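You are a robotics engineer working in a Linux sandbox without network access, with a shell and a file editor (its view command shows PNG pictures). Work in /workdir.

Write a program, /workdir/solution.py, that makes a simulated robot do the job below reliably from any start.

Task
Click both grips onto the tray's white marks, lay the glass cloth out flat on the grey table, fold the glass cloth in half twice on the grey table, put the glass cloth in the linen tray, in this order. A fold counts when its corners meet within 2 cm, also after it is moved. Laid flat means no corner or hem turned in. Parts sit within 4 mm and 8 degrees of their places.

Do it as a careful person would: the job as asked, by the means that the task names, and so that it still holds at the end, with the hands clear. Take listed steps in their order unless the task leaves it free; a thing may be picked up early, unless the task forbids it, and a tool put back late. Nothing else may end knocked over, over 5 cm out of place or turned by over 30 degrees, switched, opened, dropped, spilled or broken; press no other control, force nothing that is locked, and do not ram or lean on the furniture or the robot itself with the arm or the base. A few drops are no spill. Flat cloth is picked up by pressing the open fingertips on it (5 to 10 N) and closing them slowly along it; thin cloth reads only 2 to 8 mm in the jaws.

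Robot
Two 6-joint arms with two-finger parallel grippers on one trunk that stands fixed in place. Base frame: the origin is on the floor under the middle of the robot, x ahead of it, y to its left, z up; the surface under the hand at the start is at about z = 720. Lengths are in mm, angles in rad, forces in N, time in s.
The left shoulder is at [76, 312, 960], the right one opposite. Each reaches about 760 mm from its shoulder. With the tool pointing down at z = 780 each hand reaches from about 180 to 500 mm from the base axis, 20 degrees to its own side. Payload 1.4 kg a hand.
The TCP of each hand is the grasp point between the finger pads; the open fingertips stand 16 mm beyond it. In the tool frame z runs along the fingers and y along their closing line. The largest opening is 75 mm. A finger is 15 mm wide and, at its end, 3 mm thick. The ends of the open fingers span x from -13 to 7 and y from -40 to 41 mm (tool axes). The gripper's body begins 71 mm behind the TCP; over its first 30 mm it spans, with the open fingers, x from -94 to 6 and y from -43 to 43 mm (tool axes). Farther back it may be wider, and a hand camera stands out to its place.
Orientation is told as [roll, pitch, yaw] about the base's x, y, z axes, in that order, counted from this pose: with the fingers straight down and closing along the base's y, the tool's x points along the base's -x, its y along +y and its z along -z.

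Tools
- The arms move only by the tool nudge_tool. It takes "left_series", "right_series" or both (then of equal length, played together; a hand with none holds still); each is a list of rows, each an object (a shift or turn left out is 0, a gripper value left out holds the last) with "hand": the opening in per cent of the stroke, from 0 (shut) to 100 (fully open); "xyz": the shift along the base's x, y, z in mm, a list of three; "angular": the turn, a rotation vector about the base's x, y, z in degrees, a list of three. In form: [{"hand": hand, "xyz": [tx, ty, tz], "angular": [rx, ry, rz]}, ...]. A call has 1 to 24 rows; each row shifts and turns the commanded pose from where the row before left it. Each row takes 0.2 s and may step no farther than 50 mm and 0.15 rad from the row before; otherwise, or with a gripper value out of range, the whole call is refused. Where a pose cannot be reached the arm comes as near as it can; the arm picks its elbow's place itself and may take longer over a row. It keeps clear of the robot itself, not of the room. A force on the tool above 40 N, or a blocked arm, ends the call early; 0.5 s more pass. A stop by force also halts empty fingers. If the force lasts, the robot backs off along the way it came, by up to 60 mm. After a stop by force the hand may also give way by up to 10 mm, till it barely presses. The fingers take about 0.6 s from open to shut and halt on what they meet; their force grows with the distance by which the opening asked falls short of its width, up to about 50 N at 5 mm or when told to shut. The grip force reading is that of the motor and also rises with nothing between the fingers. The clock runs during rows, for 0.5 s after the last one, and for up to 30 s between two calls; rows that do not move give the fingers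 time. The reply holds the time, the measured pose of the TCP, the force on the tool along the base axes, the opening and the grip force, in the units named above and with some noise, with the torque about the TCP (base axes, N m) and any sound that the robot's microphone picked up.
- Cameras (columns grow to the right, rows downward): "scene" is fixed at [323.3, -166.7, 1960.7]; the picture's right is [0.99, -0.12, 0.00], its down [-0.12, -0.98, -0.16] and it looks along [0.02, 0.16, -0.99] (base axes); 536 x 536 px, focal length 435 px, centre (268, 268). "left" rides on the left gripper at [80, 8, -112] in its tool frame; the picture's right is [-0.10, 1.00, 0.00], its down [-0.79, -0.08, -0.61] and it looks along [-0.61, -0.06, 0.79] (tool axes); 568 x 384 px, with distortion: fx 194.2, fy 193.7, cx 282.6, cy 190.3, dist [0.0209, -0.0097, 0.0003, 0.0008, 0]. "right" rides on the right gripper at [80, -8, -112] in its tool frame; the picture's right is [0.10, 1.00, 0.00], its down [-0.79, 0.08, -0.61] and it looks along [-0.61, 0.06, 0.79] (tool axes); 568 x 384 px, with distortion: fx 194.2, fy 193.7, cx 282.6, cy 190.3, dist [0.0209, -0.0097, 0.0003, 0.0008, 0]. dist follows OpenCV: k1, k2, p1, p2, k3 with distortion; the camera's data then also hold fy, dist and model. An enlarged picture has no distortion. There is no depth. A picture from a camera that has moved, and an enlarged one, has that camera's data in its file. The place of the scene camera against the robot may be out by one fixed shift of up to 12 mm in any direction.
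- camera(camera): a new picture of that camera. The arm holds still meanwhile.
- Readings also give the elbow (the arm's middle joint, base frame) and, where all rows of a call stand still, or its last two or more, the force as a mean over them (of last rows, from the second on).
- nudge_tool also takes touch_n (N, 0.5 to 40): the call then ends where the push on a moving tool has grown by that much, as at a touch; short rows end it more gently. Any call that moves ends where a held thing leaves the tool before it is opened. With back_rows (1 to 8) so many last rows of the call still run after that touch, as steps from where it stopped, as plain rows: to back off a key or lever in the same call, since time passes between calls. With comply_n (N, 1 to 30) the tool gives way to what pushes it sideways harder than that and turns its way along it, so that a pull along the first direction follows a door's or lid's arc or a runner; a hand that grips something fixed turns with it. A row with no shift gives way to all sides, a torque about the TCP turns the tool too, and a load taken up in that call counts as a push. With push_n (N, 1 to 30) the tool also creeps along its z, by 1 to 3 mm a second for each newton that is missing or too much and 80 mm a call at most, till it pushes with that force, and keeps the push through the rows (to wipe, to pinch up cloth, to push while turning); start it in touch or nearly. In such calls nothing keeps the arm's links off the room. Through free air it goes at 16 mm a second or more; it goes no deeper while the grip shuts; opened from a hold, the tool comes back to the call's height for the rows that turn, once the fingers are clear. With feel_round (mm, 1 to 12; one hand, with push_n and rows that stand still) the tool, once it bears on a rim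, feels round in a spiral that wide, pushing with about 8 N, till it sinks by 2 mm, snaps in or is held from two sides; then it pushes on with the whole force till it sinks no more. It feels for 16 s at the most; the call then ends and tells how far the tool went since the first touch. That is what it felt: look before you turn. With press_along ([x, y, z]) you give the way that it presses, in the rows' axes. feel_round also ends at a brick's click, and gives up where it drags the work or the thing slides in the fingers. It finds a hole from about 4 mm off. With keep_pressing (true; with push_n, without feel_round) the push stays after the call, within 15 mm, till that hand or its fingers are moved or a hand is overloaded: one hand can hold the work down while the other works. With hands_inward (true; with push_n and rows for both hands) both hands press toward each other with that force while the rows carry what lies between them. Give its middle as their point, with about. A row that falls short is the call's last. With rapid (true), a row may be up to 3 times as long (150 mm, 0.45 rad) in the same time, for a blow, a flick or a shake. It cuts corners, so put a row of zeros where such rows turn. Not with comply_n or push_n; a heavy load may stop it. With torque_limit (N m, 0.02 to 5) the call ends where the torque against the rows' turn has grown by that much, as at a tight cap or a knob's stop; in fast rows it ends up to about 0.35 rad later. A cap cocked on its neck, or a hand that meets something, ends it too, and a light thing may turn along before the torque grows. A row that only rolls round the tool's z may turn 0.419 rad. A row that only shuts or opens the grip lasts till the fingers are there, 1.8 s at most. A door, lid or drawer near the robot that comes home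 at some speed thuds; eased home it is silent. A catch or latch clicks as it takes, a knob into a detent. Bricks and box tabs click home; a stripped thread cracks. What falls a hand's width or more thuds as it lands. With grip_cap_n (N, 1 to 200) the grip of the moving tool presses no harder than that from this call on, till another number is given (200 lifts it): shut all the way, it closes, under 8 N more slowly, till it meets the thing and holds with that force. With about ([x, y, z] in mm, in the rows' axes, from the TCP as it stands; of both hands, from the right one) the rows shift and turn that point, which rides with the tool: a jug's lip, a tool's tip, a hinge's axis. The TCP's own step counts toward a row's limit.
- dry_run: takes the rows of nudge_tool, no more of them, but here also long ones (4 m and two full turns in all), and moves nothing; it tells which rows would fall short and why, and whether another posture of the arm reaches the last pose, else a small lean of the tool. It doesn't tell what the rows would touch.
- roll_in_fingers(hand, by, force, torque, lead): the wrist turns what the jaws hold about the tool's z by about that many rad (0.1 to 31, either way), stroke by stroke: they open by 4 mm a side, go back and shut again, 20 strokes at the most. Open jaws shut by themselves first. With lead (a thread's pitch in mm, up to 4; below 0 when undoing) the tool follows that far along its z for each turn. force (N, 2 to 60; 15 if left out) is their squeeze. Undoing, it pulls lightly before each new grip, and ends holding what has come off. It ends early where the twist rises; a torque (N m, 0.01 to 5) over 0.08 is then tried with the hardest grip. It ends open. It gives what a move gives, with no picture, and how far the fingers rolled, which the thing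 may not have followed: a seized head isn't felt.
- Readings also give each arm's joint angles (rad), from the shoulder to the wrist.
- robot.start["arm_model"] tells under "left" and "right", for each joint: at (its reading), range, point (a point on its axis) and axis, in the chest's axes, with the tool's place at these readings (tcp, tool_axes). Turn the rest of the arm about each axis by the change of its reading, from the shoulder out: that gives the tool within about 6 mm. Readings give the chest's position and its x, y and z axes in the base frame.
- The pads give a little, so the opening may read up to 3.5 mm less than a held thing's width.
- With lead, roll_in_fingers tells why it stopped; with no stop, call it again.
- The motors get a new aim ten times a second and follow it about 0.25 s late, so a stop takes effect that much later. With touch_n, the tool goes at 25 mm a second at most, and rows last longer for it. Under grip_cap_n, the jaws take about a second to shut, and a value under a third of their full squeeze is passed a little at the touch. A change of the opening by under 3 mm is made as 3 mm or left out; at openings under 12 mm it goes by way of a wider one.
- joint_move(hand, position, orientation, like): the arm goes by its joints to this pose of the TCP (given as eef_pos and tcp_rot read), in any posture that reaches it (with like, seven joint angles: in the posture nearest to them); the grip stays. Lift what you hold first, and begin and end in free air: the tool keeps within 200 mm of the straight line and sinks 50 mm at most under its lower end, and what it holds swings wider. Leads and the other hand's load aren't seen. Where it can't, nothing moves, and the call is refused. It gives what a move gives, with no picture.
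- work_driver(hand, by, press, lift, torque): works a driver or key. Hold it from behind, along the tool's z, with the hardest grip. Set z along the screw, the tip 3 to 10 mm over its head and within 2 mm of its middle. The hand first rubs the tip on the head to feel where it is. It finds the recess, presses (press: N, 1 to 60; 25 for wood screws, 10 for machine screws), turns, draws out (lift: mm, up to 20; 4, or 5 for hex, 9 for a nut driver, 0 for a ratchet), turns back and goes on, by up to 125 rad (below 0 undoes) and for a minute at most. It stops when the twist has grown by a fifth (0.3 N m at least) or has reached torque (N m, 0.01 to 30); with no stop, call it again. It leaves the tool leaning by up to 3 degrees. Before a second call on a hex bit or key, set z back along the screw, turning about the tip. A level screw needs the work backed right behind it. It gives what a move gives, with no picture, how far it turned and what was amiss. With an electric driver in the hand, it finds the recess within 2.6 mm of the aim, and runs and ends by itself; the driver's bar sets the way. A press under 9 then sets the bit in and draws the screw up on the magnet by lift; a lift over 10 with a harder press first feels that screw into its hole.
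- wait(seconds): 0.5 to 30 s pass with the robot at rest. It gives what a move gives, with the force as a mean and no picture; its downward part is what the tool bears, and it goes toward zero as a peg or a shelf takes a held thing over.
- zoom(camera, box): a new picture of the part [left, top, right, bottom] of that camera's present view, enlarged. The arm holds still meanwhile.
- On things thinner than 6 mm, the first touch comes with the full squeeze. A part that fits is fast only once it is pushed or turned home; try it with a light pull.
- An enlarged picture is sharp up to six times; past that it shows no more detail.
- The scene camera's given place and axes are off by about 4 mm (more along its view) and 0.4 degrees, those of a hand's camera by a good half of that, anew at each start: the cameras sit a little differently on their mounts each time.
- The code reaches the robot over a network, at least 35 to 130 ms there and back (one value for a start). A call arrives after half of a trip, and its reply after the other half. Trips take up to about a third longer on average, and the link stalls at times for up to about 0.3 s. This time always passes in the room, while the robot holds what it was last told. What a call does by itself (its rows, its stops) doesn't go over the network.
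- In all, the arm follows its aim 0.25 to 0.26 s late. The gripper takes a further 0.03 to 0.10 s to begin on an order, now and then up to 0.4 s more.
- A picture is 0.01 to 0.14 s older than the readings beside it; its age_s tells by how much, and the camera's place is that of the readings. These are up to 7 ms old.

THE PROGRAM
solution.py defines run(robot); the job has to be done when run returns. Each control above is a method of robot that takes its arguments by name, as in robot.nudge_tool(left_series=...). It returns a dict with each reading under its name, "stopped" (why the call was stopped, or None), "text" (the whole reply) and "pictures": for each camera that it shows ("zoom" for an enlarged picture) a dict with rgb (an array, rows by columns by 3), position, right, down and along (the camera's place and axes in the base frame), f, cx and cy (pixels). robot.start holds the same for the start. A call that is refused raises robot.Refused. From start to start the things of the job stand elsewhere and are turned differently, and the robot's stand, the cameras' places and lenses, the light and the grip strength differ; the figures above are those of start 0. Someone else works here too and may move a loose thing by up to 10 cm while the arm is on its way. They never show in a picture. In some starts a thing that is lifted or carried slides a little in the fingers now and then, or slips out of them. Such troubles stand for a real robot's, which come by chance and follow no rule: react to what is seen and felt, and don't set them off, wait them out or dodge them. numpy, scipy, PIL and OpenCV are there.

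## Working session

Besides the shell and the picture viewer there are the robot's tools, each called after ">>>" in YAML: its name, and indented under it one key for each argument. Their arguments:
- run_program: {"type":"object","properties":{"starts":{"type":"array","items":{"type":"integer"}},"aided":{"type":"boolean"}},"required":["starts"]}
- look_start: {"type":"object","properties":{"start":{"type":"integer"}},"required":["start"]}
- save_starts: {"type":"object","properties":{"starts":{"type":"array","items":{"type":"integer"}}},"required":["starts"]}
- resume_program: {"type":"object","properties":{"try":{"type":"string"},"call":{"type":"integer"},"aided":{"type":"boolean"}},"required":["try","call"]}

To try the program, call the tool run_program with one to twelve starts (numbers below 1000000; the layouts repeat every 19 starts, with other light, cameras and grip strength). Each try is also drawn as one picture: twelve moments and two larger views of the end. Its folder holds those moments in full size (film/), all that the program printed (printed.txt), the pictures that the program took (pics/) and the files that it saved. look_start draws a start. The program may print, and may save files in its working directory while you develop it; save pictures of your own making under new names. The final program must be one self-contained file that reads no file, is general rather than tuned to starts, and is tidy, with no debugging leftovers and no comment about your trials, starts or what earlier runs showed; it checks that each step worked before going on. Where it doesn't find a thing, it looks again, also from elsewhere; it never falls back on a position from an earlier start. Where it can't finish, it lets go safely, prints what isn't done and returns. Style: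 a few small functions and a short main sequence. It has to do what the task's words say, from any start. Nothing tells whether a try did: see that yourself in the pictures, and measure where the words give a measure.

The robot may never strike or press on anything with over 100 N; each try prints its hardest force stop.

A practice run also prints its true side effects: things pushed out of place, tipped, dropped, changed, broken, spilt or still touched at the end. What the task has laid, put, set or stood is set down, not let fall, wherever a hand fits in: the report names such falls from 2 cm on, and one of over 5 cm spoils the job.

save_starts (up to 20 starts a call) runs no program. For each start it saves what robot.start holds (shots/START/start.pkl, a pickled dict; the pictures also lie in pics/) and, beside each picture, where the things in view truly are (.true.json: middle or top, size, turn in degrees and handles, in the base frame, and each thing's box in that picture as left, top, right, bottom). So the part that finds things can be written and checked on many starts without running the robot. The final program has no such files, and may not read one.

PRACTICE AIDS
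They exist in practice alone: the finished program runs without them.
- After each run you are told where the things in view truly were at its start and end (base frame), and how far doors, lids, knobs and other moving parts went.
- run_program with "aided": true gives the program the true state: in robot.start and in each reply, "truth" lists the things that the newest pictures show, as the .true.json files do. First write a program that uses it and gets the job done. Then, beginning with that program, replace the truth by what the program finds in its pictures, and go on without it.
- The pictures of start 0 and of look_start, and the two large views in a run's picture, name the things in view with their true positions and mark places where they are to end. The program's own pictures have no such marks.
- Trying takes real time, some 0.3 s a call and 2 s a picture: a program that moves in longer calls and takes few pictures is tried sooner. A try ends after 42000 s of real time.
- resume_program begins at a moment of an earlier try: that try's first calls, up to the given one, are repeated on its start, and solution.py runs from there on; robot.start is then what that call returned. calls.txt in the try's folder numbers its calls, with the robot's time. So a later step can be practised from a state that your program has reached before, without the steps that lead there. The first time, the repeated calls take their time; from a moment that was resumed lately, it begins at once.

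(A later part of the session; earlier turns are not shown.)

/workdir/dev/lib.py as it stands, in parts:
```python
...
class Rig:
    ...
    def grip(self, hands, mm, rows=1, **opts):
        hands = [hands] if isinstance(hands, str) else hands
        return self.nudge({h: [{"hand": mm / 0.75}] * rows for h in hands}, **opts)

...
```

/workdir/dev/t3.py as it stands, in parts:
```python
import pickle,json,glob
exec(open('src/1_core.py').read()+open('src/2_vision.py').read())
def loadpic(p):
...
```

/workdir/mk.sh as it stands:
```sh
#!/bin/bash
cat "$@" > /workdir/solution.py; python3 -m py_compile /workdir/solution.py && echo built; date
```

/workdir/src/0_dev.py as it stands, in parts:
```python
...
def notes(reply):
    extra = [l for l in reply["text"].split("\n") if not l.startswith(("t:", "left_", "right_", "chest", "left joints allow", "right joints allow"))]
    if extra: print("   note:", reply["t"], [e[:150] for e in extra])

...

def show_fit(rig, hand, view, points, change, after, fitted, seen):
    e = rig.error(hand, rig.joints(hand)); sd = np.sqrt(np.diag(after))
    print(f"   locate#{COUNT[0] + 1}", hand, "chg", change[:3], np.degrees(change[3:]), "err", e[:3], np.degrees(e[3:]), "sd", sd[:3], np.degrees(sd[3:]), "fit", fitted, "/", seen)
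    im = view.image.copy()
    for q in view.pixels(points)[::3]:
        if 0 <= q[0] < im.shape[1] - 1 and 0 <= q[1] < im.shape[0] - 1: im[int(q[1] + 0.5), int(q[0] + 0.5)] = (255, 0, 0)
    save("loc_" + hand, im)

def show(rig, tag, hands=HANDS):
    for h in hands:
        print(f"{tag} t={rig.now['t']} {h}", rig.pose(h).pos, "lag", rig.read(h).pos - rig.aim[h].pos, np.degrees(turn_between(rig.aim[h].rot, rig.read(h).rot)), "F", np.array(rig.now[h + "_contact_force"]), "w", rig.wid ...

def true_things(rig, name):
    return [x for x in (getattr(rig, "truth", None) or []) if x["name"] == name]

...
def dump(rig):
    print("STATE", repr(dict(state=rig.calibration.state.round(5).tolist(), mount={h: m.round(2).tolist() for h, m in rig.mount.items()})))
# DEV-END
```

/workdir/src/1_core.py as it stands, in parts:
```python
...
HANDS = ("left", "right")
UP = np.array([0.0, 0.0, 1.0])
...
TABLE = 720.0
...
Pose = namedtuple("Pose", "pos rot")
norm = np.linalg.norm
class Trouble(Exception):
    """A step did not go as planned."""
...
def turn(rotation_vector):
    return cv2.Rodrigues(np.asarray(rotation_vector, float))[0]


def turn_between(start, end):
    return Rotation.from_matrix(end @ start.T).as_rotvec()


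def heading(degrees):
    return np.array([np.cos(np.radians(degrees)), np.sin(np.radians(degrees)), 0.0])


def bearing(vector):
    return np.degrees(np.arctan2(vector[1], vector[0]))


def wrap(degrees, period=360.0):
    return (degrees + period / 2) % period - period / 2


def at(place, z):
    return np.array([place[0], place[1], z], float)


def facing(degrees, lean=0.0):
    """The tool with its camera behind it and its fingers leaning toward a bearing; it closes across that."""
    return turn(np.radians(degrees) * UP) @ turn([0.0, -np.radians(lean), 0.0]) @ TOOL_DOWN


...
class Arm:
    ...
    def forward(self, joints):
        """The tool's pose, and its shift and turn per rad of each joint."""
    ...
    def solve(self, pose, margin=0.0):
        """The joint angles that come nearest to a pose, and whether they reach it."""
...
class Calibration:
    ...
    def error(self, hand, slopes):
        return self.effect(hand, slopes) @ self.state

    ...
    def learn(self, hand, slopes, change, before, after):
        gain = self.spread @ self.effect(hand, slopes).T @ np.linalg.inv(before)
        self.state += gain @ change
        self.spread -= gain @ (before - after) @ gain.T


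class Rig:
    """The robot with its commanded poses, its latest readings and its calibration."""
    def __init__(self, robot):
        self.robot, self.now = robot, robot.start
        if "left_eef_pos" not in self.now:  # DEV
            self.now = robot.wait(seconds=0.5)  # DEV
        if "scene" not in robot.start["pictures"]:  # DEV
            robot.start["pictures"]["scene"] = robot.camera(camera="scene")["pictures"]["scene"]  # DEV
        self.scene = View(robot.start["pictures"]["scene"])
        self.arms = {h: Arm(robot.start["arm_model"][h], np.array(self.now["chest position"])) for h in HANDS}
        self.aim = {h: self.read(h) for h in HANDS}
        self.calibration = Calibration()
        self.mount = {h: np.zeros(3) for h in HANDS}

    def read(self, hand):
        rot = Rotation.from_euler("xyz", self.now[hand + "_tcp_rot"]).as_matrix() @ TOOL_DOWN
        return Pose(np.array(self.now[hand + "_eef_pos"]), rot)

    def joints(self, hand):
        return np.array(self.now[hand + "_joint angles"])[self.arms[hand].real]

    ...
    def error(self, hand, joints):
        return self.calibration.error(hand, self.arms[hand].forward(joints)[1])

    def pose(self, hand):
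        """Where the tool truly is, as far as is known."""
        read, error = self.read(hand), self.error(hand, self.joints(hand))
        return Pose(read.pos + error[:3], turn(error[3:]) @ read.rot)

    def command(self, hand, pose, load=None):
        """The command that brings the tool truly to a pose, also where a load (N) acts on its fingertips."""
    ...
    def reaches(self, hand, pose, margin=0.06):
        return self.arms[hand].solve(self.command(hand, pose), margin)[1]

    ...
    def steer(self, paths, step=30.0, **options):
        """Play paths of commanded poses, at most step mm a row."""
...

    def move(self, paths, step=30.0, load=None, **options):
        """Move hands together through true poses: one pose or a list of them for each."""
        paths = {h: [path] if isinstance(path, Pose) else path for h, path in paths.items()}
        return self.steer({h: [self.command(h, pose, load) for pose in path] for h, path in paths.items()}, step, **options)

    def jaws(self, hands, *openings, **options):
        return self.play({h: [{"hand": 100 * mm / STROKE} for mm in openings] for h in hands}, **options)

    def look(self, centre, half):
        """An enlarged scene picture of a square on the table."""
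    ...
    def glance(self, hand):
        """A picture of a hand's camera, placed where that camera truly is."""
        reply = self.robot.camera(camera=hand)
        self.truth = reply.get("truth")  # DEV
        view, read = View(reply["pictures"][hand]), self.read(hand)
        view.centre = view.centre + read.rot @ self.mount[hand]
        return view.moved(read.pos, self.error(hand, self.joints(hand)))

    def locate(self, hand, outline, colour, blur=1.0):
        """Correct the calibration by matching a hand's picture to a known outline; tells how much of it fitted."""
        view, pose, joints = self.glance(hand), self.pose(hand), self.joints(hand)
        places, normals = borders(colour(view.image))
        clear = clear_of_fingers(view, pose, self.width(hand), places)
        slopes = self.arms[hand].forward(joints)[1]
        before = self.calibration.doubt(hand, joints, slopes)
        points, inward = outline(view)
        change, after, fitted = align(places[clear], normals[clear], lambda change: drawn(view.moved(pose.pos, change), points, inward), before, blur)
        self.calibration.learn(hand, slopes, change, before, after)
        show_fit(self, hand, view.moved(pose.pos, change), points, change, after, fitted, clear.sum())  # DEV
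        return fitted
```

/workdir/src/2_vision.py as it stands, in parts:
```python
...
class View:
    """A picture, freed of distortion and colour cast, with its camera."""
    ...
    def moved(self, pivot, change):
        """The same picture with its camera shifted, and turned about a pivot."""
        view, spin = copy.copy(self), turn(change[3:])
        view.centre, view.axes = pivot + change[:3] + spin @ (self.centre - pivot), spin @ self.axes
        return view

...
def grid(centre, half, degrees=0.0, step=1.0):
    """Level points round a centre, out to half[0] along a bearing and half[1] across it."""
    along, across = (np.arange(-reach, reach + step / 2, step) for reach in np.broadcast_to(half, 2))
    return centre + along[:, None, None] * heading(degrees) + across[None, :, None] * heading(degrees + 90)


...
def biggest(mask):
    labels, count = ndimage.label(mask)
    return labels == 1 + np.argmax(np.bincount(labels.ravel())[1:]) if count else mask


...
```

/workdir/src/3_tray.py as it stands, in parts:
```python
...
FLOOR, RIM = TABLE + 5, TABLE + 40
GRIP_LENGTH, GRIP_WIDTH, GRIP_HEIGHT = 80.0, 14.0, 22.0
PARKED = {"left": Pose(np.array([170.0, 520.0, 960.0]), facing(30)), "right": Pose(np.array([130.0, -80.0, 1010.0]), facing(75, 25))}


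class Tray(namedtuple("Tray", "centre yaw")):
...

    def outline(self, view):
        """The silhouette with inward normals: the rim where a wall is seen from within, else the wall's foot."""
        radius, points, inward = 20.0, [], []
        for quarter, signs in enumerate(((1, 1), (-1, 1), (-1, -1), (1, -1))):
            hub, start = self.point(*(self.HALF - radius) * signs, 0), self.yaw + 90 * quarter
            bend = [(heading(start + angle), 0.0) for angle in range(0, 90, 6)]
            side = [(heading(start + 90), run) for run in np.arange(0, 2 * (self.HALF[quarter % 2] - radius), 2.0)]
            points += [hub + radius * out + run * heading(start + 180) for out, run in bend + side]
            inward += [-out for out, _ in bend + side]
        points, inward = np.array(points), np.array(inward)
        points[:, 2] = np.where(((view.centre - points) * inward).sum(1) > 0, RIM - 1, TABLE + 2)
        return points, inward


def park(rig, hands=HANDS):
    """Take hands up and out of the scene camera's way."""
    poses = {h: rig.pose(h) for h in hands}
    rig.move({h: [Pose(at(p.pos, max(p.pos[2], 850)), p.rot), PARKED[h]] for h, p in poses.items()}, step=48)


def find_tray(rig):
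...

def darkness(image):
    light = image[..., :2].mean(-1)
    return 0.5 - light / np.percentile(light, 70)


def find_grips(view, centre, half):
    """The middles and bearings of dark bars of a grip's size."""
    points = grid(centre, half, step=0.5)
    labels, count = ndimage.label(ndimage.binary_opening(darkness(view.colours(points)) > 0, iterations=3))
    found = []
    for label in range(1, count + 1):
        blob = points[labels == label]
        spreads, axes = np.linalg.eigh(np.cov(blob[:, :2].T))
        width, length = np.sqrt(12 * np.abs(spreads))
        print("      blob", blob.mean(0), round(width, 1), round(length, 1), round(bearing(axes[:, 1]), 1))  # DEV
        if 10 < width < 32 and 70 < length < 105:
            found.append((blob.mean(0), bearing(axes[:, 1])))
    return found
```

View /workdir/m.png

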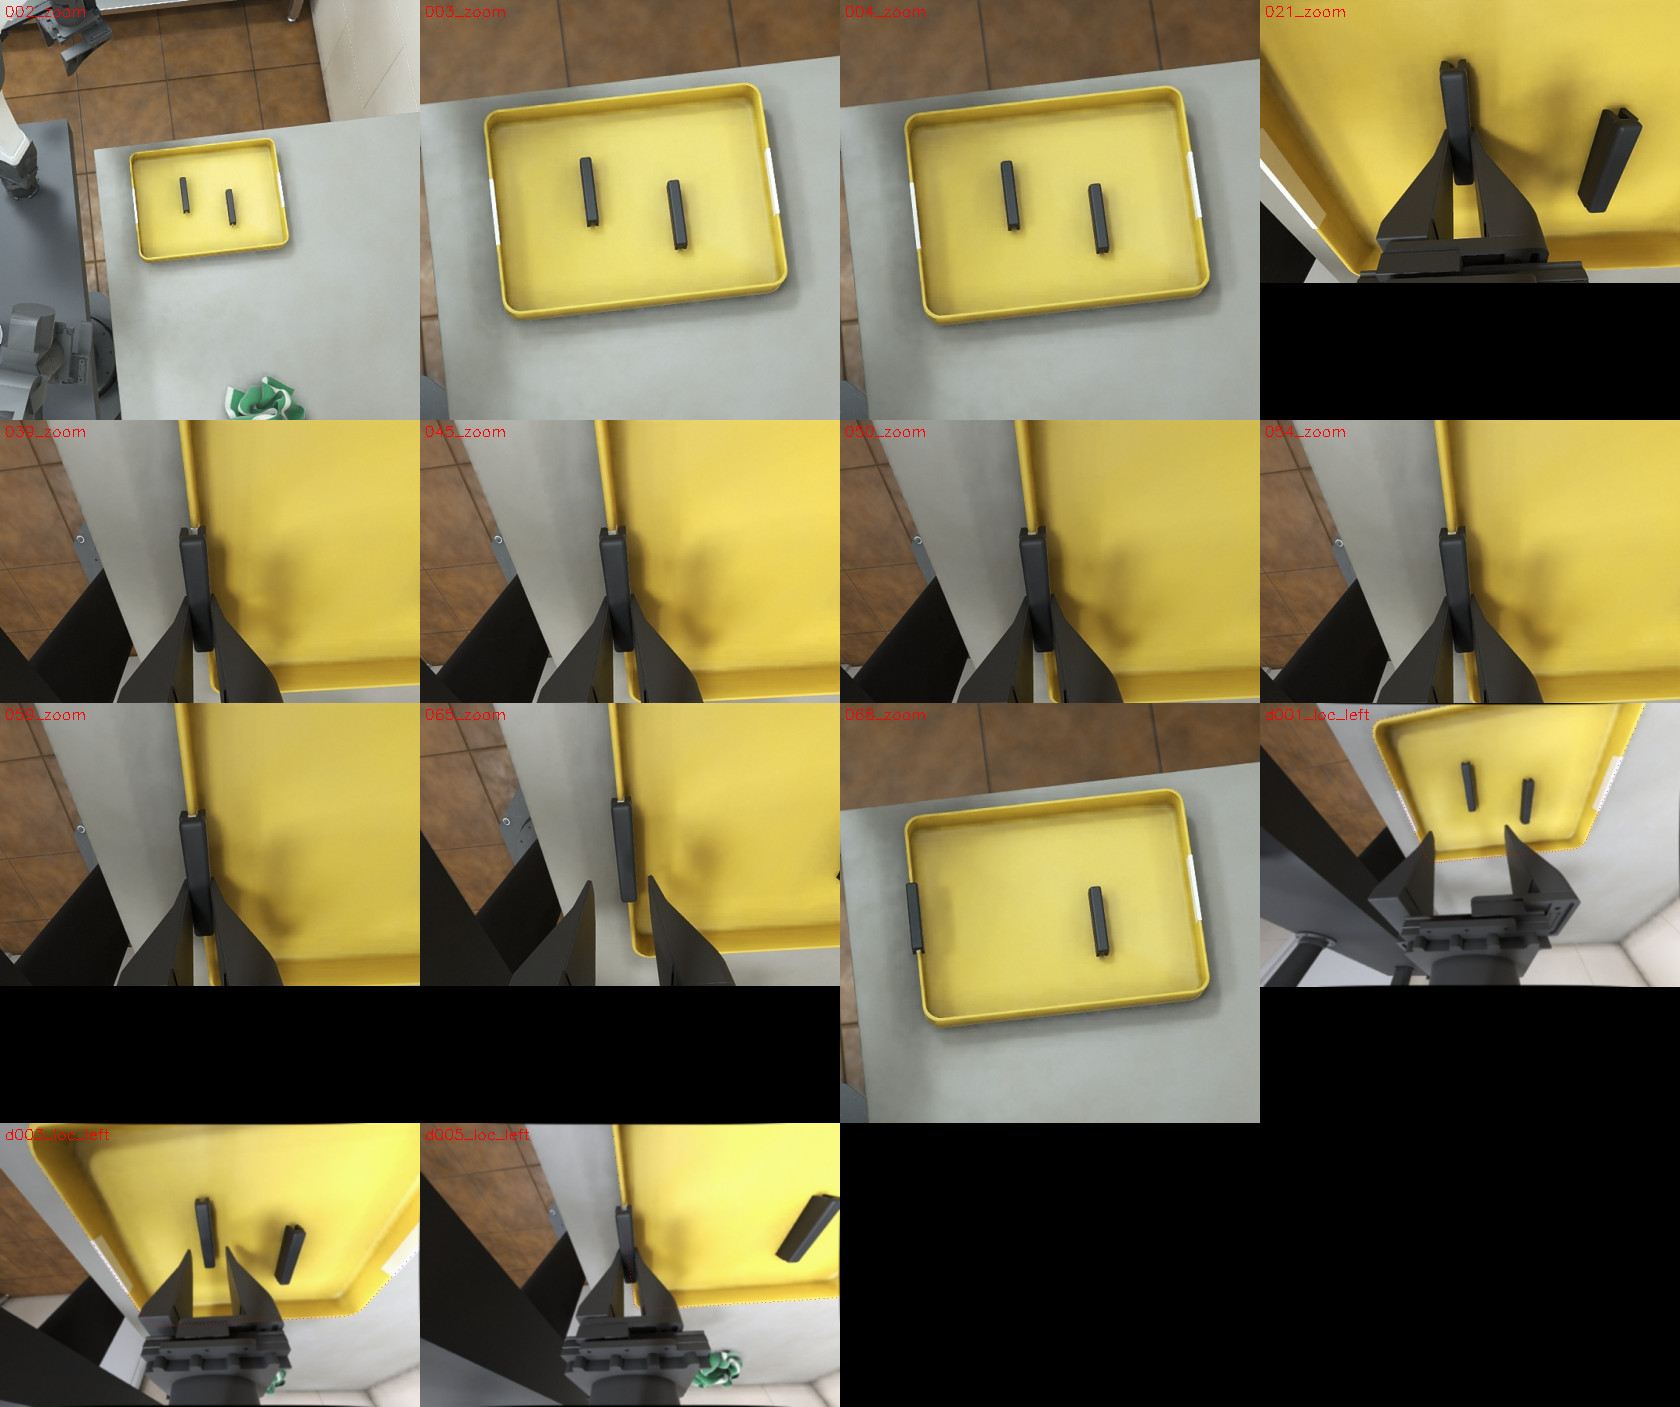

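```bash
cd /workdir
python3 - <<'EOF'
s=open('src/1_core.py').read()
s=s.replace('''        self.mount = {h: np.zeros(3) for h in HANDS}
''','')
s=s.replace('''        view, read = View(reply["pictures"][hand]), self.read(hand)
        view.centre = view.centre + read.rot @ self.mount[hand]
        return view.moved(read.pos, self.error(hand, self.joints(hand)))
''','''        return View(reply["pictures"][hand]).moved(self.read(hand).pos, self.error(hand, self.joints(hand)))
''')
s=s.replace('''    def jaws(self''','''    def travel(self, goals):
        """Move hands straight through free air, turning them the way that their joints allow."""
        paths = {}
        for hand, goal in goals.items():
            arm, start = self.arms[hand], self.pose(hand)
            first, last = arm.solve(start)[0], arm.solve(goal)[0]
            paths[hand] = [Pose(start.pos + share * (goal.pos - start.pos), arm.forward(first + share * (last - first))[0].rot)
                           for share in (1 / 3, 2 / 3)] + [goal]
        return self.move(paths, step=48)

    def settle(self, goals, within=1.0, tries=4):
        """Work off what the soft joints fall short of their goals."""
        for _ in range(tries):
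            misses = {h: (goal.pos - self.pose(h).pos, turn_between(self.pose(h).rot, goal.rot)) for h, goal in goals.items()}
            if all(norm(shift) < within and norm(spin) < 0.008 * within for shift, spin in misses.values()):
                return
            self.steer({h: [Pose(self.aim[h].pos + 0.9 * shift, turn(0.9 * spin) @ self.aim[h].rot)] for h, (shift, spin) in misses.items()})

    def shift(self, hands, vector, step=30.0):
        return self.steer({h: [Pose(self.aim[h].pos + vector, self.aim[h].rot)] for h in hands}, step)

    def press(self, goals, force):
        """Bear down on what the tools have come to rest on, without skidding."""
        aims = {h: self.command(h, goal, force * UP) for h, goal in goals.items()}
        return self.steer({h: [aim] for h, aim in aims.items()}, step=7)

    def jaws(self''')
s=s.replace('''"""Correct the calibration by matching a hand's picture to a known outline; tells how much of it fitted."""''','''"""Correct the calibration by matching a hand's picture to a known outline; gives the corrected picture."""''')
s=s.replace('''        self.calibration.learn(hand, slopes, change, before, after)
        show_fit(self, hand, view.moved(pose.pos, change), points, change, after, fitted, clear.sum())  # DEV
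        return fitted
''','''        show_fit(self, hand, view.moved(pose.pos, change), points, change, after, fitted, clear.sum(), before)  # DEV
        if fitted < 60 or change @ np.linalg.solve(before, change) > 45:
            raise Trouble("the hand camera does not see things where they were")
        self.calibration.learn(hand, slopes, change, before, after)
        return view.moved(pose.pos, change)
''')
s=s.replace('''    def move(self, paths, step=30.0, load=None, **options):''','''    def move(self, paths, step=30.0, **options):''').replace("self.command(h, pose, load) for pose in path","self.command(h, pose) for pose in path")
open('src/1_core.py','w').write(s)
s=open('src/0_dev.py').read()
s=s.replace("after, fitted, seen):","after, fitted, seen, before):").replace('"fit", fitted, "/", seen)','"fit", fitted, "/", seen, "chi", round(change @ np.linalg.solve(before, change), 1))')
s=s.replace(', mount={h: m.round(2).tolist() for h, m in rig.mount.items()}','')
s=s.replace('''"right joints allow"))]''','''"right joints allow", "stops so far"))]''')
s=s.replace("# DEV-END",'''
def true_grips(rig, tag=""):
    trays = [t for t in true_things(rig, "linen tray") if "centre" in t]
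    for g in true_things(rig, "tray grip"):
        if trays:
            t = trays[0]; d = np.array(g["centre"]) - t["centre"]
            print("   TRUE grip", tag, "in tray", np.array([d @ heading(t["yaw"] + 90), d @ heading(t["yaw"] + 180)]), g["foot_top_z"], "yaw", wrap(g["yaw"] - t["yaw"], 180), "tilt", g["tilt"], "tray", t["centre"], t["yaw"] + 90)
# DEV-END''')
open('src/0_dev.py','w').write(s)
s=open('src/3_tray.py').read()
s=s.replace('''    rig.move({h: [Pose(at(p.pos, max(p.pos[2], 850)), p.rot), PARKED[h]] for h, p in poses.items()}, step=48)
''','''    rig.move({h: Pose(at(p.pos, max(p.pos[2], 840)), p.rot) for h, p in poses.items()}, step=48)
    rig.travel({h: PARKED[h] for h in hands})
''')
s=s[:s.index("def darkness")]+'''def darkness(image):
    light = image[..., :2].mean(-1)
    return 0.45 - light / np.percentile(light, 75)


def find_grips(view, centre, half):
    """The middles and bearings of dark bars of a grip's size."""
    points = grid(centre, half, step=0.5)
    labels, count = ndimage.label(ndimage.binary_opening(darkness(view.colours(points)) > 0, iterations=3))
    found = []
    for label in range(1, count + 1):
        blob = points[labels == label]
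        spreads, axes = np.linalg.eigh(np.cov(blob[:, :2].T))
        width, length = np.sqrt(12 * np.abs(spreads))
        if 10 < width < 32 and 70 < length < 105:
            print("      grip", blob.mean(0), round(width, 1), round(length, 1), round(bearing(axes[:, 1]), 1))  # DEV
            found.append((blob.mean(0), bearing(axes[:, 1])))
    return found


def astride(rig, place, line):
    """The upright tool at a place, set to close across a line; None if that is out of reach."""
    poses = [Pose(place, facing(wrap(line + 90, 180) - 90 + half)) for half in (0, 180)]
    poses.sort(key=lambda pose: abs(rig.arms["left"].solve(pose)[0][5]) + 0.1 * norm(turn_between(pose.rot, rig.pose("left").rot)))
    return next((pose for pose in poses if all(rig.reaches("left", raised(pose, dz)) for dz in (0, 50))), None)


def pick_grip(rig, tray, centre, line):
    """Take a grip by its middle and lift it just over the rim's height."""
    foot = tray.level_under(centre)
    goal = astride(rig, at(centre, foot + GRASP), line)
    if goal is None:
        raise Trouble("a grip is out of reach")
    rig.jaws(["left"], 60)
    for height in (110, 55):
        rig.travel({"left": raised(goal, height)})
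        view = rig.locate("left", tray.outline, yellowness)
    seen = [grip for grip in find_grips(view, at(centre, foot + GRIP_HEIGHT / 2), 70) if norm((grip[0] - centre)[:2]) < 20]
    if not seen:
        raise Trouble("the grip is no longer there")
    centre, line = seen[0]
    goal = Pose(at(centre, foot + GRASP), turn(np.radians(wrap(line - bearing(goal.rot[:, 0]), 180)) * UP) @ goal.rot)
    rig.jaws(["left"], 36)
    rig.move({"left": [raised(goal, 25), raised(goal, 2)]}, step=15)
    rig.settle({"left": goal}, within=2)
    rig.jaws(["left"], 0)
    show(rig, "closed", ["left"])  # DEV
    if abs(rig.width("left") - GRIP_WIDTH + 1) > 2.5:
        raise Trouble("the fingers did not get the grip")
    if rig.move({"left": Pose(at(centre, RIM + GRASP + 9), goal.rot)}, step=20):
        raise Trouble("the grip slipped out")


def held_middle(view, pose):
    """How far the middle of the held grip lies from the TCP, judged by its sides and its end under the camera."""
    line = bearing(-pose.rot[:, 0])
    top = grid(pose.pos - 27 * heading(line) + (GRIP_HEIGHT - GRASP - 1) * UP, (6, 16), line, 0.25)
    dark = biggest(darkness(view.colours(top)) > 0)
    across = (top[dark].mean(0) - pose.pos) @ heading(line + 90)
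    foot = grid(pose.pos - 40 * heading(line) + across * heading(line + 90) - GRASP * UP, (25, 16), line, 0.25)
    ends = np.where(biggest(darkness(view.colours(foot)) > 0), (foot - pose.pos) @ heading(line), np.inf).min(0)
    along = np.sort(ends)[12] + GRIP_LENGTH / 2
    print("      held", round(along, 1), round(across, 1), "width", round(dark.mean() * 32, 1))  # DEV
    if not (abs(dark.mean() * 32 - GRIP_WIDTH) < 4 and abs(along) < 20):
        raise Trouble("the grip does not lie straight in the fingers")
    return along * heading(line) + across * heading(line + 90)


def mark_middle(view, tray, side, line):
    """The middle of a white mark, judged by its end under the camera."""
    rim = grid(tray.mark(side) - GRIP_LENGTH / 2 * heading(line) - UP, (15, 0.5), line, 0.25)
    colours = view.colours(rim).mean(1)
    whiteness = colours[:, 2] / colours[:, 1]
    bare, white = np.median(whiteness[:12]), np.median(whiteness[-12:])
    along = 15 - 30 * np.mean(whiteness > (bare + white) / 2)
    print("      mark", round(along, 1), round(bare, 2), round(white, 2))  # DEV
    if white - bare < 0.15:
        raise Trouble("the white mark is not in sight")
    return tray.mark(side) + along * heading(line)


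def click_grip(rig, tray, side):
    """Set the held grip on a mark and press till it snaps."""
    over = astride(rig, tray.mark(side) + (GRASP + 9) * UP, tray.yaw + 90)
    line = bearing(-over.rot[:, 0])
    beside = Pose(over.pos - 22 * side * heading(tray.yaw), over.rot)
    if rig.travel({"left": beside}):
        raise Trouble("the grip slipped out")
    rig.settle({"left": beside}, within=3)
    view = rig.locate("left", tray.outline, yellowness)
    held, mark = held_middle(view, rig.pose("left")), mark_middle(view, tray, side, line)
    over = Pose(mark - held + (GRASP + 5) * UP, over.rot)
    rig.move({"left": [raised(over, 4), over]}, step=12)
    rig.settle({"left": over}, within=1.5)
    rig.locate("left", tray.outline, yellowness)
    rig.settle({"left": over}, within=0.7)
    rig.glance("left"); true_grips(rig, "over"); print("      miss", over.pos - rig.pose("left").pos)  # DEV
    rig.shift(["left"], -(5 + SLOT - 2) * UP, step=5)
    show(rig, "in", ["left"])  # DEV
    seat = raised(over, -5 - SLOT)
    for force in (9, 14, 19, 24, 29, 34):
        stopped = rig.press({"left": seat}, force)
        show(rig, f"press {force}", ["left"])  # DEV
        snapped = "snap" in rig.now["text"] or "click" in rig.now["text"]
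        if snapped or stopped:
            break
    rig.move({"left": Pose(rig.pose("left").pos, seat.rot)}, step=15)
    if not snapped:
        raise Trouble("the grip did not snap on")


def let_go(rig, hands):
    rig.jaws(hands, 40)
    park(rig, hands)


def slide_tray(rig, tray, vector):
    """Slide the tray by its near grip; tells how far it went."""
    goal = astride(rig, tray.mark(-1) + (GRASP - SLOT) * UP, tray.yaw + 90)
    if goal is None:
        raise Trouble("the tray is out of reach")
    rig.travel({"left": raised(goal, 50)})
    rig.locate("left", tray.outline, yellowness)
    rig.move({"left": [raised(goal, 25), raised(goal, 2)]}, step=15)
    rig.settle({"left": goal}, within=2)
    rig.jaws(["left"], 0)
    if abs(rig.width("left") - GRIP_WIDTH + 1) > 2.5:
        raise Trouble("the fingers did not get the tray's grip")
    start = rig.pose("left").pos
    rig.move({"left": Pose(start + vector, goal.rot)}, step=12)
    show(rig, "slid", ["left"])  # DEV
    return at(rig.pose("left").pos - start, 0)


def pull_needed(rig, tray, places):
    """The shift of the tray that brings some places on it well within reach."""
    for pull in range(0, 200, 15):
        if all(astride(rig, place - (pull + 12) * heading(0), tray.yaw + 90) for place in places):
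            return -pull * heading(0)
    raise Trouble("the tray is out of reach")


def fit_grips(rig):
    """Click on the near grip and then the far one; the tray is drawn within reach for that and put back."""
    bare, drawn_by = [-1, 1], np.zeros(3)
    for _ in range(12):
        tray = find_tray(rig)
        true_grips(rig)  # DEV
        try:
            if not bare and norm(drawn_by) < 12:
                return
            shift = pull_needed(rig, tray, [tray.mark(bare[0]) + GRASP * UP]) if bare else -drawn_by
            if shift.any():
                drawn_by += slide_tray(rig, tray, shift)
            else:
                grips = find_grips(rig.look(tray.centre, 270), at(tray.centre, FLOOR + GRIP_HEIGHT / 2), 260)
                loose = [grip for grip in grips if all(norm(grip[0] - tray.mark(side)) > 45 for side in (-1, 1) if side not in bare)]
                if not loose:
                    raise Trouble("no loose grip is in sight")
                pick_grip(rig, tray, *min(loose, key=lambda grip: norm(grip[0] - tray.mark(bare[0]))))
                click_grip(rig, tray, bare[0])
                bare.pop(0)
        except Trouble as trouble:
            print(f"Looking again: {trouble}.")
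        let_go(rig, ["left"])
    raise Trouble("the grips would not go on")
'''
s=s.replace('''GRIP_LENGTH, GRIP_WIDTH, GRIP_HEIGHT = 80.0, 14.0, 22.0
''','''GRIP_LENGTH, GRIP_WIDTH, GRIP_HEIGHT = 80.0, 14.0, 22.0
SLOT = 12.0  # how far a grip goes down over the rim
GRASP = 20.0  # from a held grip's foot up to the TCP
''')
s=s.replace('''    def outline(self, view):''','''    def level_under(self, place):
        """The height at which a grip's foot stands there."""
        offset = at(place, 0) - at(self.centre, 0)
        beyond = (np.abs([offset @ heading(self.yaw), offset @ heading(self.yaw + 90)]) - self.HALF).max()
        return FLOOR if beyond < -9 else TABLE if beyond > 6 else RIM - SLOT + 2

    def outline(self, view):''')
open('src/3_tray.py','w').write(s)
s=open('src/1_core.py').read()
s=s.replace('''def facing(''','''def raised(pose, height):
    return Pose(pose.pos + height * UP, pose.rot)


def facing(''')
open('src/1_core.py','w').write(s)
EOF
cat > dev/g2.py <<'EOF'

def run(robot):
    rig = Rig(robot)
    park(rig)
    fit_grips(rig)
    dump(rig)
EOF
./mk.sh src/1_core.py src/0_dev.py src/2_vision.py src/3_tray.py dev/g2.py
python3 - <<'EOF'
import json,glob
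for i in range(19):
    t=json.load(open(glob.glob(f'/workdir/shots/{i}/pics/*scene*.true.json')[0]))['things']
    print(i,[(x['centre'],x['yaw']+90) for x in t if x['name']=='linen tray' and 'centre' in x],[x['top'] for x in t if x['name']=='grey table'],[x['centre'] for x in t if x['name']=='glass cloth'])
EOF
```

```text
built
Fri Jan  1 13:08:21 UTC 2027
0 [([442.0, 261.0, 740.0], 0.0)] [[597.0, -61.0, 720.0]] [[489.0, -268.0, 738.0]]
1 [([440.0, 248.0, 740.0], -1.0)] [[597.0, -61.0, 720.0]] [[489.0, -268.0, 738.0]]
2 [([405.0, 291.0, 740.0], 10.0)] [[547.0, -11.0, 720.0]] [[439.0, -218.0, 738.0]]
3 [([454.0, 299.0, 740.0], -3.0)] [[597.0, -11.0, 720.0]] [[489.0, -218.0, 738.0]]
4 [([390.0, 259.0, 740.0], 1.0)] [[547.0, -61.0, 720.0]] [[439.0, -268.0, 738.0]]
5 [([447.0, 250.0, 740.0], -9.0)] [[597.0, -61.0, 720.0]] [[489.0, -268.0, 738.0]]
6 [([392.0, 369.0, 740.0], -1.0)] [[547.0, 39.0, 720.0]] [[439.0, -168.0, 738.0]]
7 [([392.0, 319.0, 740.0], -1.0)] [[547.0, -11.0, 720.0]] [[439.0, -218.0, 738.0]]
8 [([446.0, 254.0, 740.0], 3.0)] [[597.0, -61.0, 720.0]] [[489.0, -268.0, 738.0]]
9 [([505.0, 218.0, 740.0], -2.0)] [[647.0, -111.0, 720.0]] [[539.0, -318.0, 738.0]]
10 [([401.0, 353.0, 740.0], -2.0)] [[547.0, 39.0, 720.0]] [[439.0, -168.0, 738.0]]
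11 [([392.0, 298.0, 740.0], 4.0)] [[547.0, -11.0, 720.0]] [[439.0, -218.0, 738.0]]
12 [([499.0, 259.0, 740.0], -5.0)] [[647.0, -61.0, 720.0]] [[539.0, -268.0, 738.0]]
13 [([394.0, 358.0, 740.0], -4.0)] [[547.0, 39.0, 720.0]] [[439.0, -168.0, 738.0]]
14 [([449.0, 234.0, 740.0], 6.0)] [[597.0, -61.0, 720.0]] [[489.0, -268.0, 738.0]]
15 [([442.0, 255.0, 740.0], 1.0)] [[597.0, -61.0, 720.0]] [[489.0, -268.0, 738.0]]
16 [([400.0, 364.0, 740.0], -4.0)] [[547.0, 39.0, 720.0]] [[439.0, -168.0, 738.0]]
17 [([397.0, 372.0, 740.0], -1.0)] [[547.0, 39.0, 720.0]] [[439.0, -168.0, 738.0]]
18 [([442.0, 273.0, 740.0], 0.0)] [[597.0, -61.0, 720.0]] [[489.0, -268.0, 738.0]]
```

>>> run_program:
  starts: [0,1,3,9]
  aided: true

```text
start 0: the program crashed; ended at 48 s after 74 calls; force stops 0; side effects: none; picture: runs/014_start0/film.png
truly, at the start (base frame, mm): linen tray middle [442.0, 261.0, 740.0], turned -90.0 degrees; tray grip middle [393.0, 281.0, 736.0], turned -90.0 degrees; tray grip middle [492.0, 241.0, 736.0], turned -90.0 degrees; glass cloth middle [489.0, -268.0, 738.0], its own corners [[434.0, -154.0, 721.0], [576.0, -178.0, 721.0], [482.0, -300.0, 743.0], [325.0, -360.0, 722.0]], 30% lying open; grey table top [597.0, -61.0, 720.0], turned -90.0 degrees; linen tray top [442.0, 261.0, 725.0], turned 0.0 degrees
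truly, at the end (base frame, mm): linen tray middle [442.0, 261.0, 740.0], turned -90.0 degrees; tray grip middle [393.0, 281.0, 736.0], turned -90.0 degrees; tray grip middle [492.0, 241.0, 736.0], turned -90.0 degrees; glass cloth middle [489.0, -268.0, 738.0], its own corners [[434.0, -154.0, 721.0], [576.0, -178.0, 721.0], [482.0, -300.0, 743.0], [325.0, -360.0, 722.0]], 30% lying open; grey table top [597.0, -61.0, 720.0], turned -90.0 degrees; linen tray top [442.0, 261.0, 725.0], turned 0.0 degrees
16 [([442.0, 261.0, 740.0], 0.0)]
   TRUE grip  in tray [-49.  20.] [725.0, 747.0] yaw 0.0 tilt 0 tray [442.0, 261.0, 740.0] 0.0
   TRUE grip  in tray [ 50. -20.] [725.0, 747.0] yaw 0.0 tilt 0 tray [442.0, 261.0, 740.0] 0.0
Looking again: no loose grip is in sight.
   tray [443.  257.4] -0.2 624 [([442.0, 261.0, 740.0], 0.0)]
   TRUE grip  in tray [-49.  20.] [725.0, 747.0] yaw 0.0 tilt 0 tray [442.0, 261.0, 740.0] 0.0
   TRUE grip  in tray [ 50. -20.] [725.0, 747.0] yaw 0.0 tilt 0 tray [442.0, 261.0, 740.0] 0.0
Looking again: no loose grip is in sight.
   tray [443.  257.4] -0.21 621 [([442.0, 261.0, 740.0], 0.0)]
   TRUE grip  in tray [-49.  20.] [725.0, 747.0] yaw 0.0 tilt 0 tray [442.0, 261.0, 740.0] 0.0
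   TRUE grip  in tray [ 50. -20.] [725.0, 747.0] yaw 0.0 tilt 0 tray [442.0, 261.0, 740.0] 0.0
Looking again: no loose grip is in sight.
   tray [443.  257.4] -0.2 625 [([442.0, 261.0, 740.0], 0.0)]
   TRUE grip  in tray [-49.  20.] [725.0, 747.0] yaw 0.0 tilt 0 tray [442.0, 261.0, 740.0] 0.0
   TRUE grip  in tray [ 50. -20.] [725.0, 747.0] yaw 0.0 tilt 0 tray [442.0, 261.0, 740.0] 0.0
Looking again: no loose grip is in sight.
   tray [443.  257.4] -0.21 624 [([442.0, 261.0, 740.0], 0.0)]
   TRUE grip  in tray [-49.  20.] [725.0, 747.0] yaw 0.0 tilt 0 tray [442.0, 261.0, 740.0] 0.0
   TRUE grip  in tray [ 50. -20.] [725.0, 747.0] yaw 0.0 tilt 0 tray [442.0, 261.0, 740.0] 0.0
Looking again: no loose grip is in sight.
   tray [443.  257.4] -0.2 625 [([442.0, 261.0, 740.0], 0.0)]
   TRUE grip  in tray [-49.  20.] [725.0, 747.0] yaw 0.0 tilt 0 tray [442.0, 261.0, 740.0] 0.0
   TRUE grip  in tray [ 50. -20.] [725.0, 747.0] yaw 0.0 tilt 0 tray [442.0, 261.0, 740.0] 0.0
Looking again: no loose grip is in sight.
   tray [443.  257.4] -0.21 624 [([442.0, 261.0, 740.0], 0.0)]
   TRUE grip  in tray [-49.  20.] [725.0, 747.0] yaw 0.0 tilt 0 tray [442.0, 261.0, 740.0] 0.0
   TRUE grip  in tray [ 50. -20.] [725.0, 747.0] yaw 0.0 tilt 0 tray [442.0, 261.0, 740.0] 0.0
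Looking again: no loose grip is in sight.
Traceback (most recent call last):
  File "solution.py", line 650, in run
    fit_grips(rig)
    ~~~~~~~~~^^^^^
  File "solution.py", line 645, in fit_grips
    raise Trouble("the grips would not go on")
<run_path>.Trouble: the grips would not go on

start 1: the program crashed; ended at 220 s after 168 calls; force stops 5, the hardest at 60 N; side effects: none; picture: runs/014_start1/film.png
truly, at the start (base frame, mm): linen tray middle [440.0, 248.0, 740.0], turned -91.0 degrees; tray grip middle [391.0, 270.0, 736.0], turned -91.0 degrees; tray grip middle [490.0, 227.0, 736.0], turned -91.0 degrees; glass cloth middle [489.0, -268.0, 738.0], its own corners [[434.0, -154.0, 721.0], [576.0, -178.0, 721.0], [482.0, -300.0, 743.0], [325.0, -360.0, 722.0]], 30% lying open; grey table top [597.0, -61.0, 720.0], turned -90.0 degrees; linen tray top [440.0, 248.0, 725.0], turned -1.0 degrees
truly, at the end (base frame, mm): linen tray middle [440.0, 248.0, 740.0], turned -92.0 degrees; tray grip middle [286.0, 250.0, 736.0], turned 88.0 degrees; tray grip middle [490.0, 226.0, 736.0], turned -92.0 degrees; glass cloth middle [489.0, -268.0, 738.0], its own corners [[434.0, -154.0, 721.0], [576.0, -178.0, 721.0], [482.0, -300.0, 743.0], [325.0, -360.0, 722.0]], 30% lying open; grey table top [597.0, -61.0, 720.0], turned -90.0 degrees; linen tray top [440.0, 248.0, 725.0], turned -2.0 degrees
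)]
   TRUE grip  in tray [-154.    -3.4] [725.0, 747.0] yaw 0.0 tilt 0 tray [440.0, 248.0, 740.0] -2.0
   TRUE grip  in tray [ 50.7 -20.2] [725.0, 747.0] yaw 0.0 tilt 0 tray [440.0, 248.0, 740.0] -2.0
      grip [277.1 250.4 736. ] 11.4 82.9 87.7
      grip [478.3 222.6 736. ] 16.8 73.0 89.2
   locate#20 left chg [ 0.3 -0.3  0.2] [-0.1 -0.   0.1] err [-15.2   3.9   2.5] [ 0.3 -0.5 -0.2] sd [0.5 2.  2. ] [0.6 0.2 0.4] fit 252 / 1288 chi 0.1
   locate#21 left chg [-0.4  0.4 -0.1] [0.1 0.1 0.1] err [-14.3   3.4   2.3] [ 0.2 -0.5 -0.1] sd [0.6 2.  1.9] [0.6 0.3 0.4] fit 241 / 1755 chi 0.1
Looking again: the grip is no longer there.
   tray [429.8 249.3] -2.09 558 [([440.0, 248.0, 740.0], -2.0)]
   TRUE grip  in tray [-154.    -3.4] [725.0, 747.0] yaw 0.0 tilt 0 tray [440.0, 248.0, 740.0] -2.0
   TRUE grip  in tray [ 50.7 -20.2] [725.0, 747.0] yaw 0.0 tilt 0 tray [440.0, 248.0, 740.0] -2.0
      grip [277.1 250.5 736. ] 11.4 83.0 87.7
      grip [478.7 225.8 736. ] 16.5 79.5 87.5
   locate#22 left chg [ 0.3 -0.7 -0.1] [-0.2 -0.  -0.1] err [-15.3   4.1   2.6] [ 0.2 -0.5 -0. ] sd [0.5 2.  2. ] [0.6 0.2 0.4] fit 252 / 1351 chi 0.2
   locate#23 left chg [-0.2  0.8 -0.1] [0.2 0.  0. ] err [-14.5   3.2   2.1] [ 0.  -0.5 -0.1] sd [0.6 2.  2. ] [0.6 0.3 0.4] fit 226 / 1794 chi 0.2
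Looking again: the grip is no longer there.
   tray [429.8 249.1] -2.09 532 [([440.0, 248.0, 740.0], -2.0)]
   TRUE grip  in tray [-154.    -3.4] [725.0, 747.0] yaw 0.0 tilt 0 tray [440.0, 248.0, 740.0] -2.0
   TRUE grip  in tray [ 50.7 -20.2] [725.0, 747.0] yaw 0.0 tilt 0 tray [440.0, 248.0, 740.0] -2.0
      grip [277.1 250.5 736. ] 11.4 83.1 87.7
      grip [475.3 216.6 736. ] 12.7 82.1 93.2
   locate#24 left chg [ 0.2 -0.3  0.3] [-0.1 -0.   0. ] err [-15.2   4.2   2.4] [ 0.2 -0.4 -0.1] sd [0.5 2.  2. ] [0.6 0.2 0.4] fit 247 / 1256 chi 0.1
   locate#25 left chg [-0.4 -0.2  0. ] [-0.   0.  -0.1] err [-14.4   3.6   2.3] [ 0.  -0.5 -0.1] sd [0.6 2.  2. ] [0.6 0.3 0.5] fit 234 / 1740 chi 0.1
Looking again: the grip is no longer there.
Traceback (most recent call last):
  File "solution.py", line 650, in run
    fit_grips(rig)
    ~~~~~~~~~^^^^^
  File "solution.py", line 645, in fit_grips
    raise Trouble("the grips would not go on")
<run_path>.Trouble: the grips would not go on

start 3: the program crashed; ended at 44 s after 74 calls; force stops 0; side effects: none; picture: runs/014_start3/film.png
truly, at the start (base frame, mm): linen tray middle [454.0, 299.0, 740.0], turned -93.0 degrees; tray grip middle [405.0, 321.0, 736.0], turned -93.0 degrees; tray grip middle [503.0, 276.0, 736.0], turned -93.0 degrees; glass cloth middle [489.0, -218.0, 738.0], its own corners [[434.0, -104.0, 721.0], [576.0, -128.0, 721.0], [482.0, -250.0, 743.0], [325.0, -310.0, 722.0]], 30% lying open; grey table top [597.0, -11.0, 720.0], turned -90.0 degrees; linen tray top [454.0, 299.0, 725.0], turned -3.0 degrees
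truly, at the end (base frame, mm): linen tray middle [454.0, 299.0, 740.0], turned -93.0 degrees; tray grip middle [405.0, 321.0, 736.0], turned -93.0 degrees; tray grip middle [503.0, 276.0, 736.0], turned -93.0 degrees; glass cloth middle [489.0, -218.0, 738.0], its own corners [[434.0, -104.0, 721.0], [576.0, -128.0, 721.0], [482.0, -250.0, 743.0], [325.0, -310.0, 722.0]], 30% lying open; grey table top [597.0, -11.0, 720.0], turned -90.0 degrees; linen tray top [454.0, 299.0, 725.0], turned -3.0 degrees
tray [-50.1  19.4] [725.0, 747.0] yaw 0.0 tilt 0 tray [454.0, 299.0, 740.0] -3.0
   TRUE grip  in tray [ 50.1 -20.4] [725.0, 747.0] yaw 0.0 tilt 0 tray [454.0, 299.0, 740.0] -3.0
Looking again: no loose grip is in sight.
   tray [456.2 294.1] -3.21 862 [([454.0, 299.0, 740.0], -3.0)]
   TRUE grip  in tray [-50.1  19.4] [725.0, 747.0] yaw 0.0 tilt 0 tray [454.0, 299.0, 740.0] -3.0
   TRUE grip  in tray [ 50.1 -20.4] [725.0, 747.0] yaw 0.0 tilt 0 tray [454.0, 299.0, 740.0] -3.0
Looking again: no loose grip is in sight.
   tray [456.2 294.1] -3.21 851 [([454.0, 299.0, 740.0], -3.0)]
   TRUE grip  in tray [-50.1  19.4] [725.0, 747.0] yaw 0.0 tilt 0 tray [454.0, 299.0, 740.0] -3.0
   TRUE grip  in tray [ 50.1 -20.4] [725.0, 747.0] yaw 0.0 tilt 0 tray [454.0, 299.0, 740.0] -3.0
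Looking again: no loose grip is in sight.
   tray [456.2 294.2] -3.23 856 [([454.0, 299.0, 740.0], -3.0)]
   TRUE grip  in tray [-50.1  19.4] [725.0, 747.0] yaw 0.0 tilt 0 tray [454.0, 299.0, 740.0] -3.0
   TRUE grip  in tray [ 50.1 -20.4] [725.0, 747.0] yaw 0.0 tilt 0 tray [454.0, 299.0, 740.0] -3.0
Looking again: no loose grip is in sight.
   tray [456.2 294.1] -3.19 846 [([454.0, 299.0, 740.0], -3.0)]
   TRUE grip  in tray [-50.1  19.4] [725.0, 747.0] yaw 0.0 tilt 0 tray [454.0, 299.0, 740.0] -3.0
   TRUE grip  in tray [ 50.1 -20.4] [725.0, 747.0] yaw 0.0 tilt 0 tray [454.0, 299.0, 740.0] -3.0
Looking again: no loose grip is in sight.
   tray [456.2 294.1] -3.21 850 [([454.0, 299.0, 740.0], -3.0)]
   TRUE grip  in tray [-50.1  19.4] [725.0, 747.0] yaw 0.0 tilt 0 tray [454.0, 299.0, 740.0] -3.0
   TRUE grip  in tray [ 50.1 -20.4] [725.0, 747.0] yaw 0.0 tilt 0 tray [454.0, 299.0, 740.0] -3.0
Looking again: no loose grip is in sight.
   tray [456.3 294.1] -3.22 855 [([454.0, 299.0, 740.0], -3.0)]
   TRUE grip  in tray [-50.1  19.4] [725.0, 747.0] yaw 0.0 tilt 0 tray [454.0, 299.0, 740.0] -3.0
   TRUE grip  in tray [ 50.1 -20.4] [725.0, 747.0] yaw 0.0 tilt 0 tray [454.0, 299.0, 740.0] -3.0
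Looking again: no loose grip is in sight.
Traceback (most recent call last):
  File "solution.py", line 650, in run
    fit_grips(rig)
    ~~~~~~~~~^^^^^
  File "solution.py", line 645, in fit_grips
    raise Trouble("the grips would not go on")
<run_path>.Trouble: the grips would not go on

start 9: the program crashed; ended at 4 s after 3 calls; force stops 0; side effects: none; picture: runs/014_start9/film.png
truly, at the start (base frame, mm): linen tray middle [505.0, 218.0, 740.0], turned -92.0 degrees; tray grip middle [456.0, 240.0, 736.0], turned -92.0 degrees; tray grip middle [555.0, 196.0, 736.0], turned -92.0 degrees; glass cloth middle [539.0, -318.0, 738.0], its own corners [[484.0, -204.0, 721.0], [626.0, -228.0, 721.0], [532.0, -350.0, 743.0], [375.0, -410.0, 722.0]], 30% lying open; grey table top [647.0, -111.0, 720.0], turned -90.0 degrees; linen tray top [505.0, 218.0, 725.0], turned -2.0 degrees
truly, at the end (base frame, mm): linen tray middle [505.0, 218.0, 740.0], turned -92.0 degrees; tray grip middle [456.0, 240.0, 736.0], turned -92.0 degrees; tray grip middle [555.0, 196.0, 736.0], turned -92.0 degrees; glass cloth middle [539.0, -318.0, 738.0], its own corners [[484.0, -204.0, 721.0], [626.0, -228.0, 721.0], [532.0, -350.0, 743.0], [375.0, -410.0, 722.0]], 30% lying open; grey table top [647.0, -111.0, 720.0], turned -90.0 degrees; linen tray top [505.0, 218.0, 725.0], turned -2.0 degrees
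Traceback (most recent call last):
  File "solution.py", line 650, in run
    fit_grips(rig)
    ~~~~~~~~~^^^^^
  File "solution.py", line 626, in fit_grips
    tray = find_tray(rig)
  File "solution.py", line 470, in find_tray
    raise Trouble("the tray is not in sight")
<run_path>.Trouble: the tray is not in sight
```

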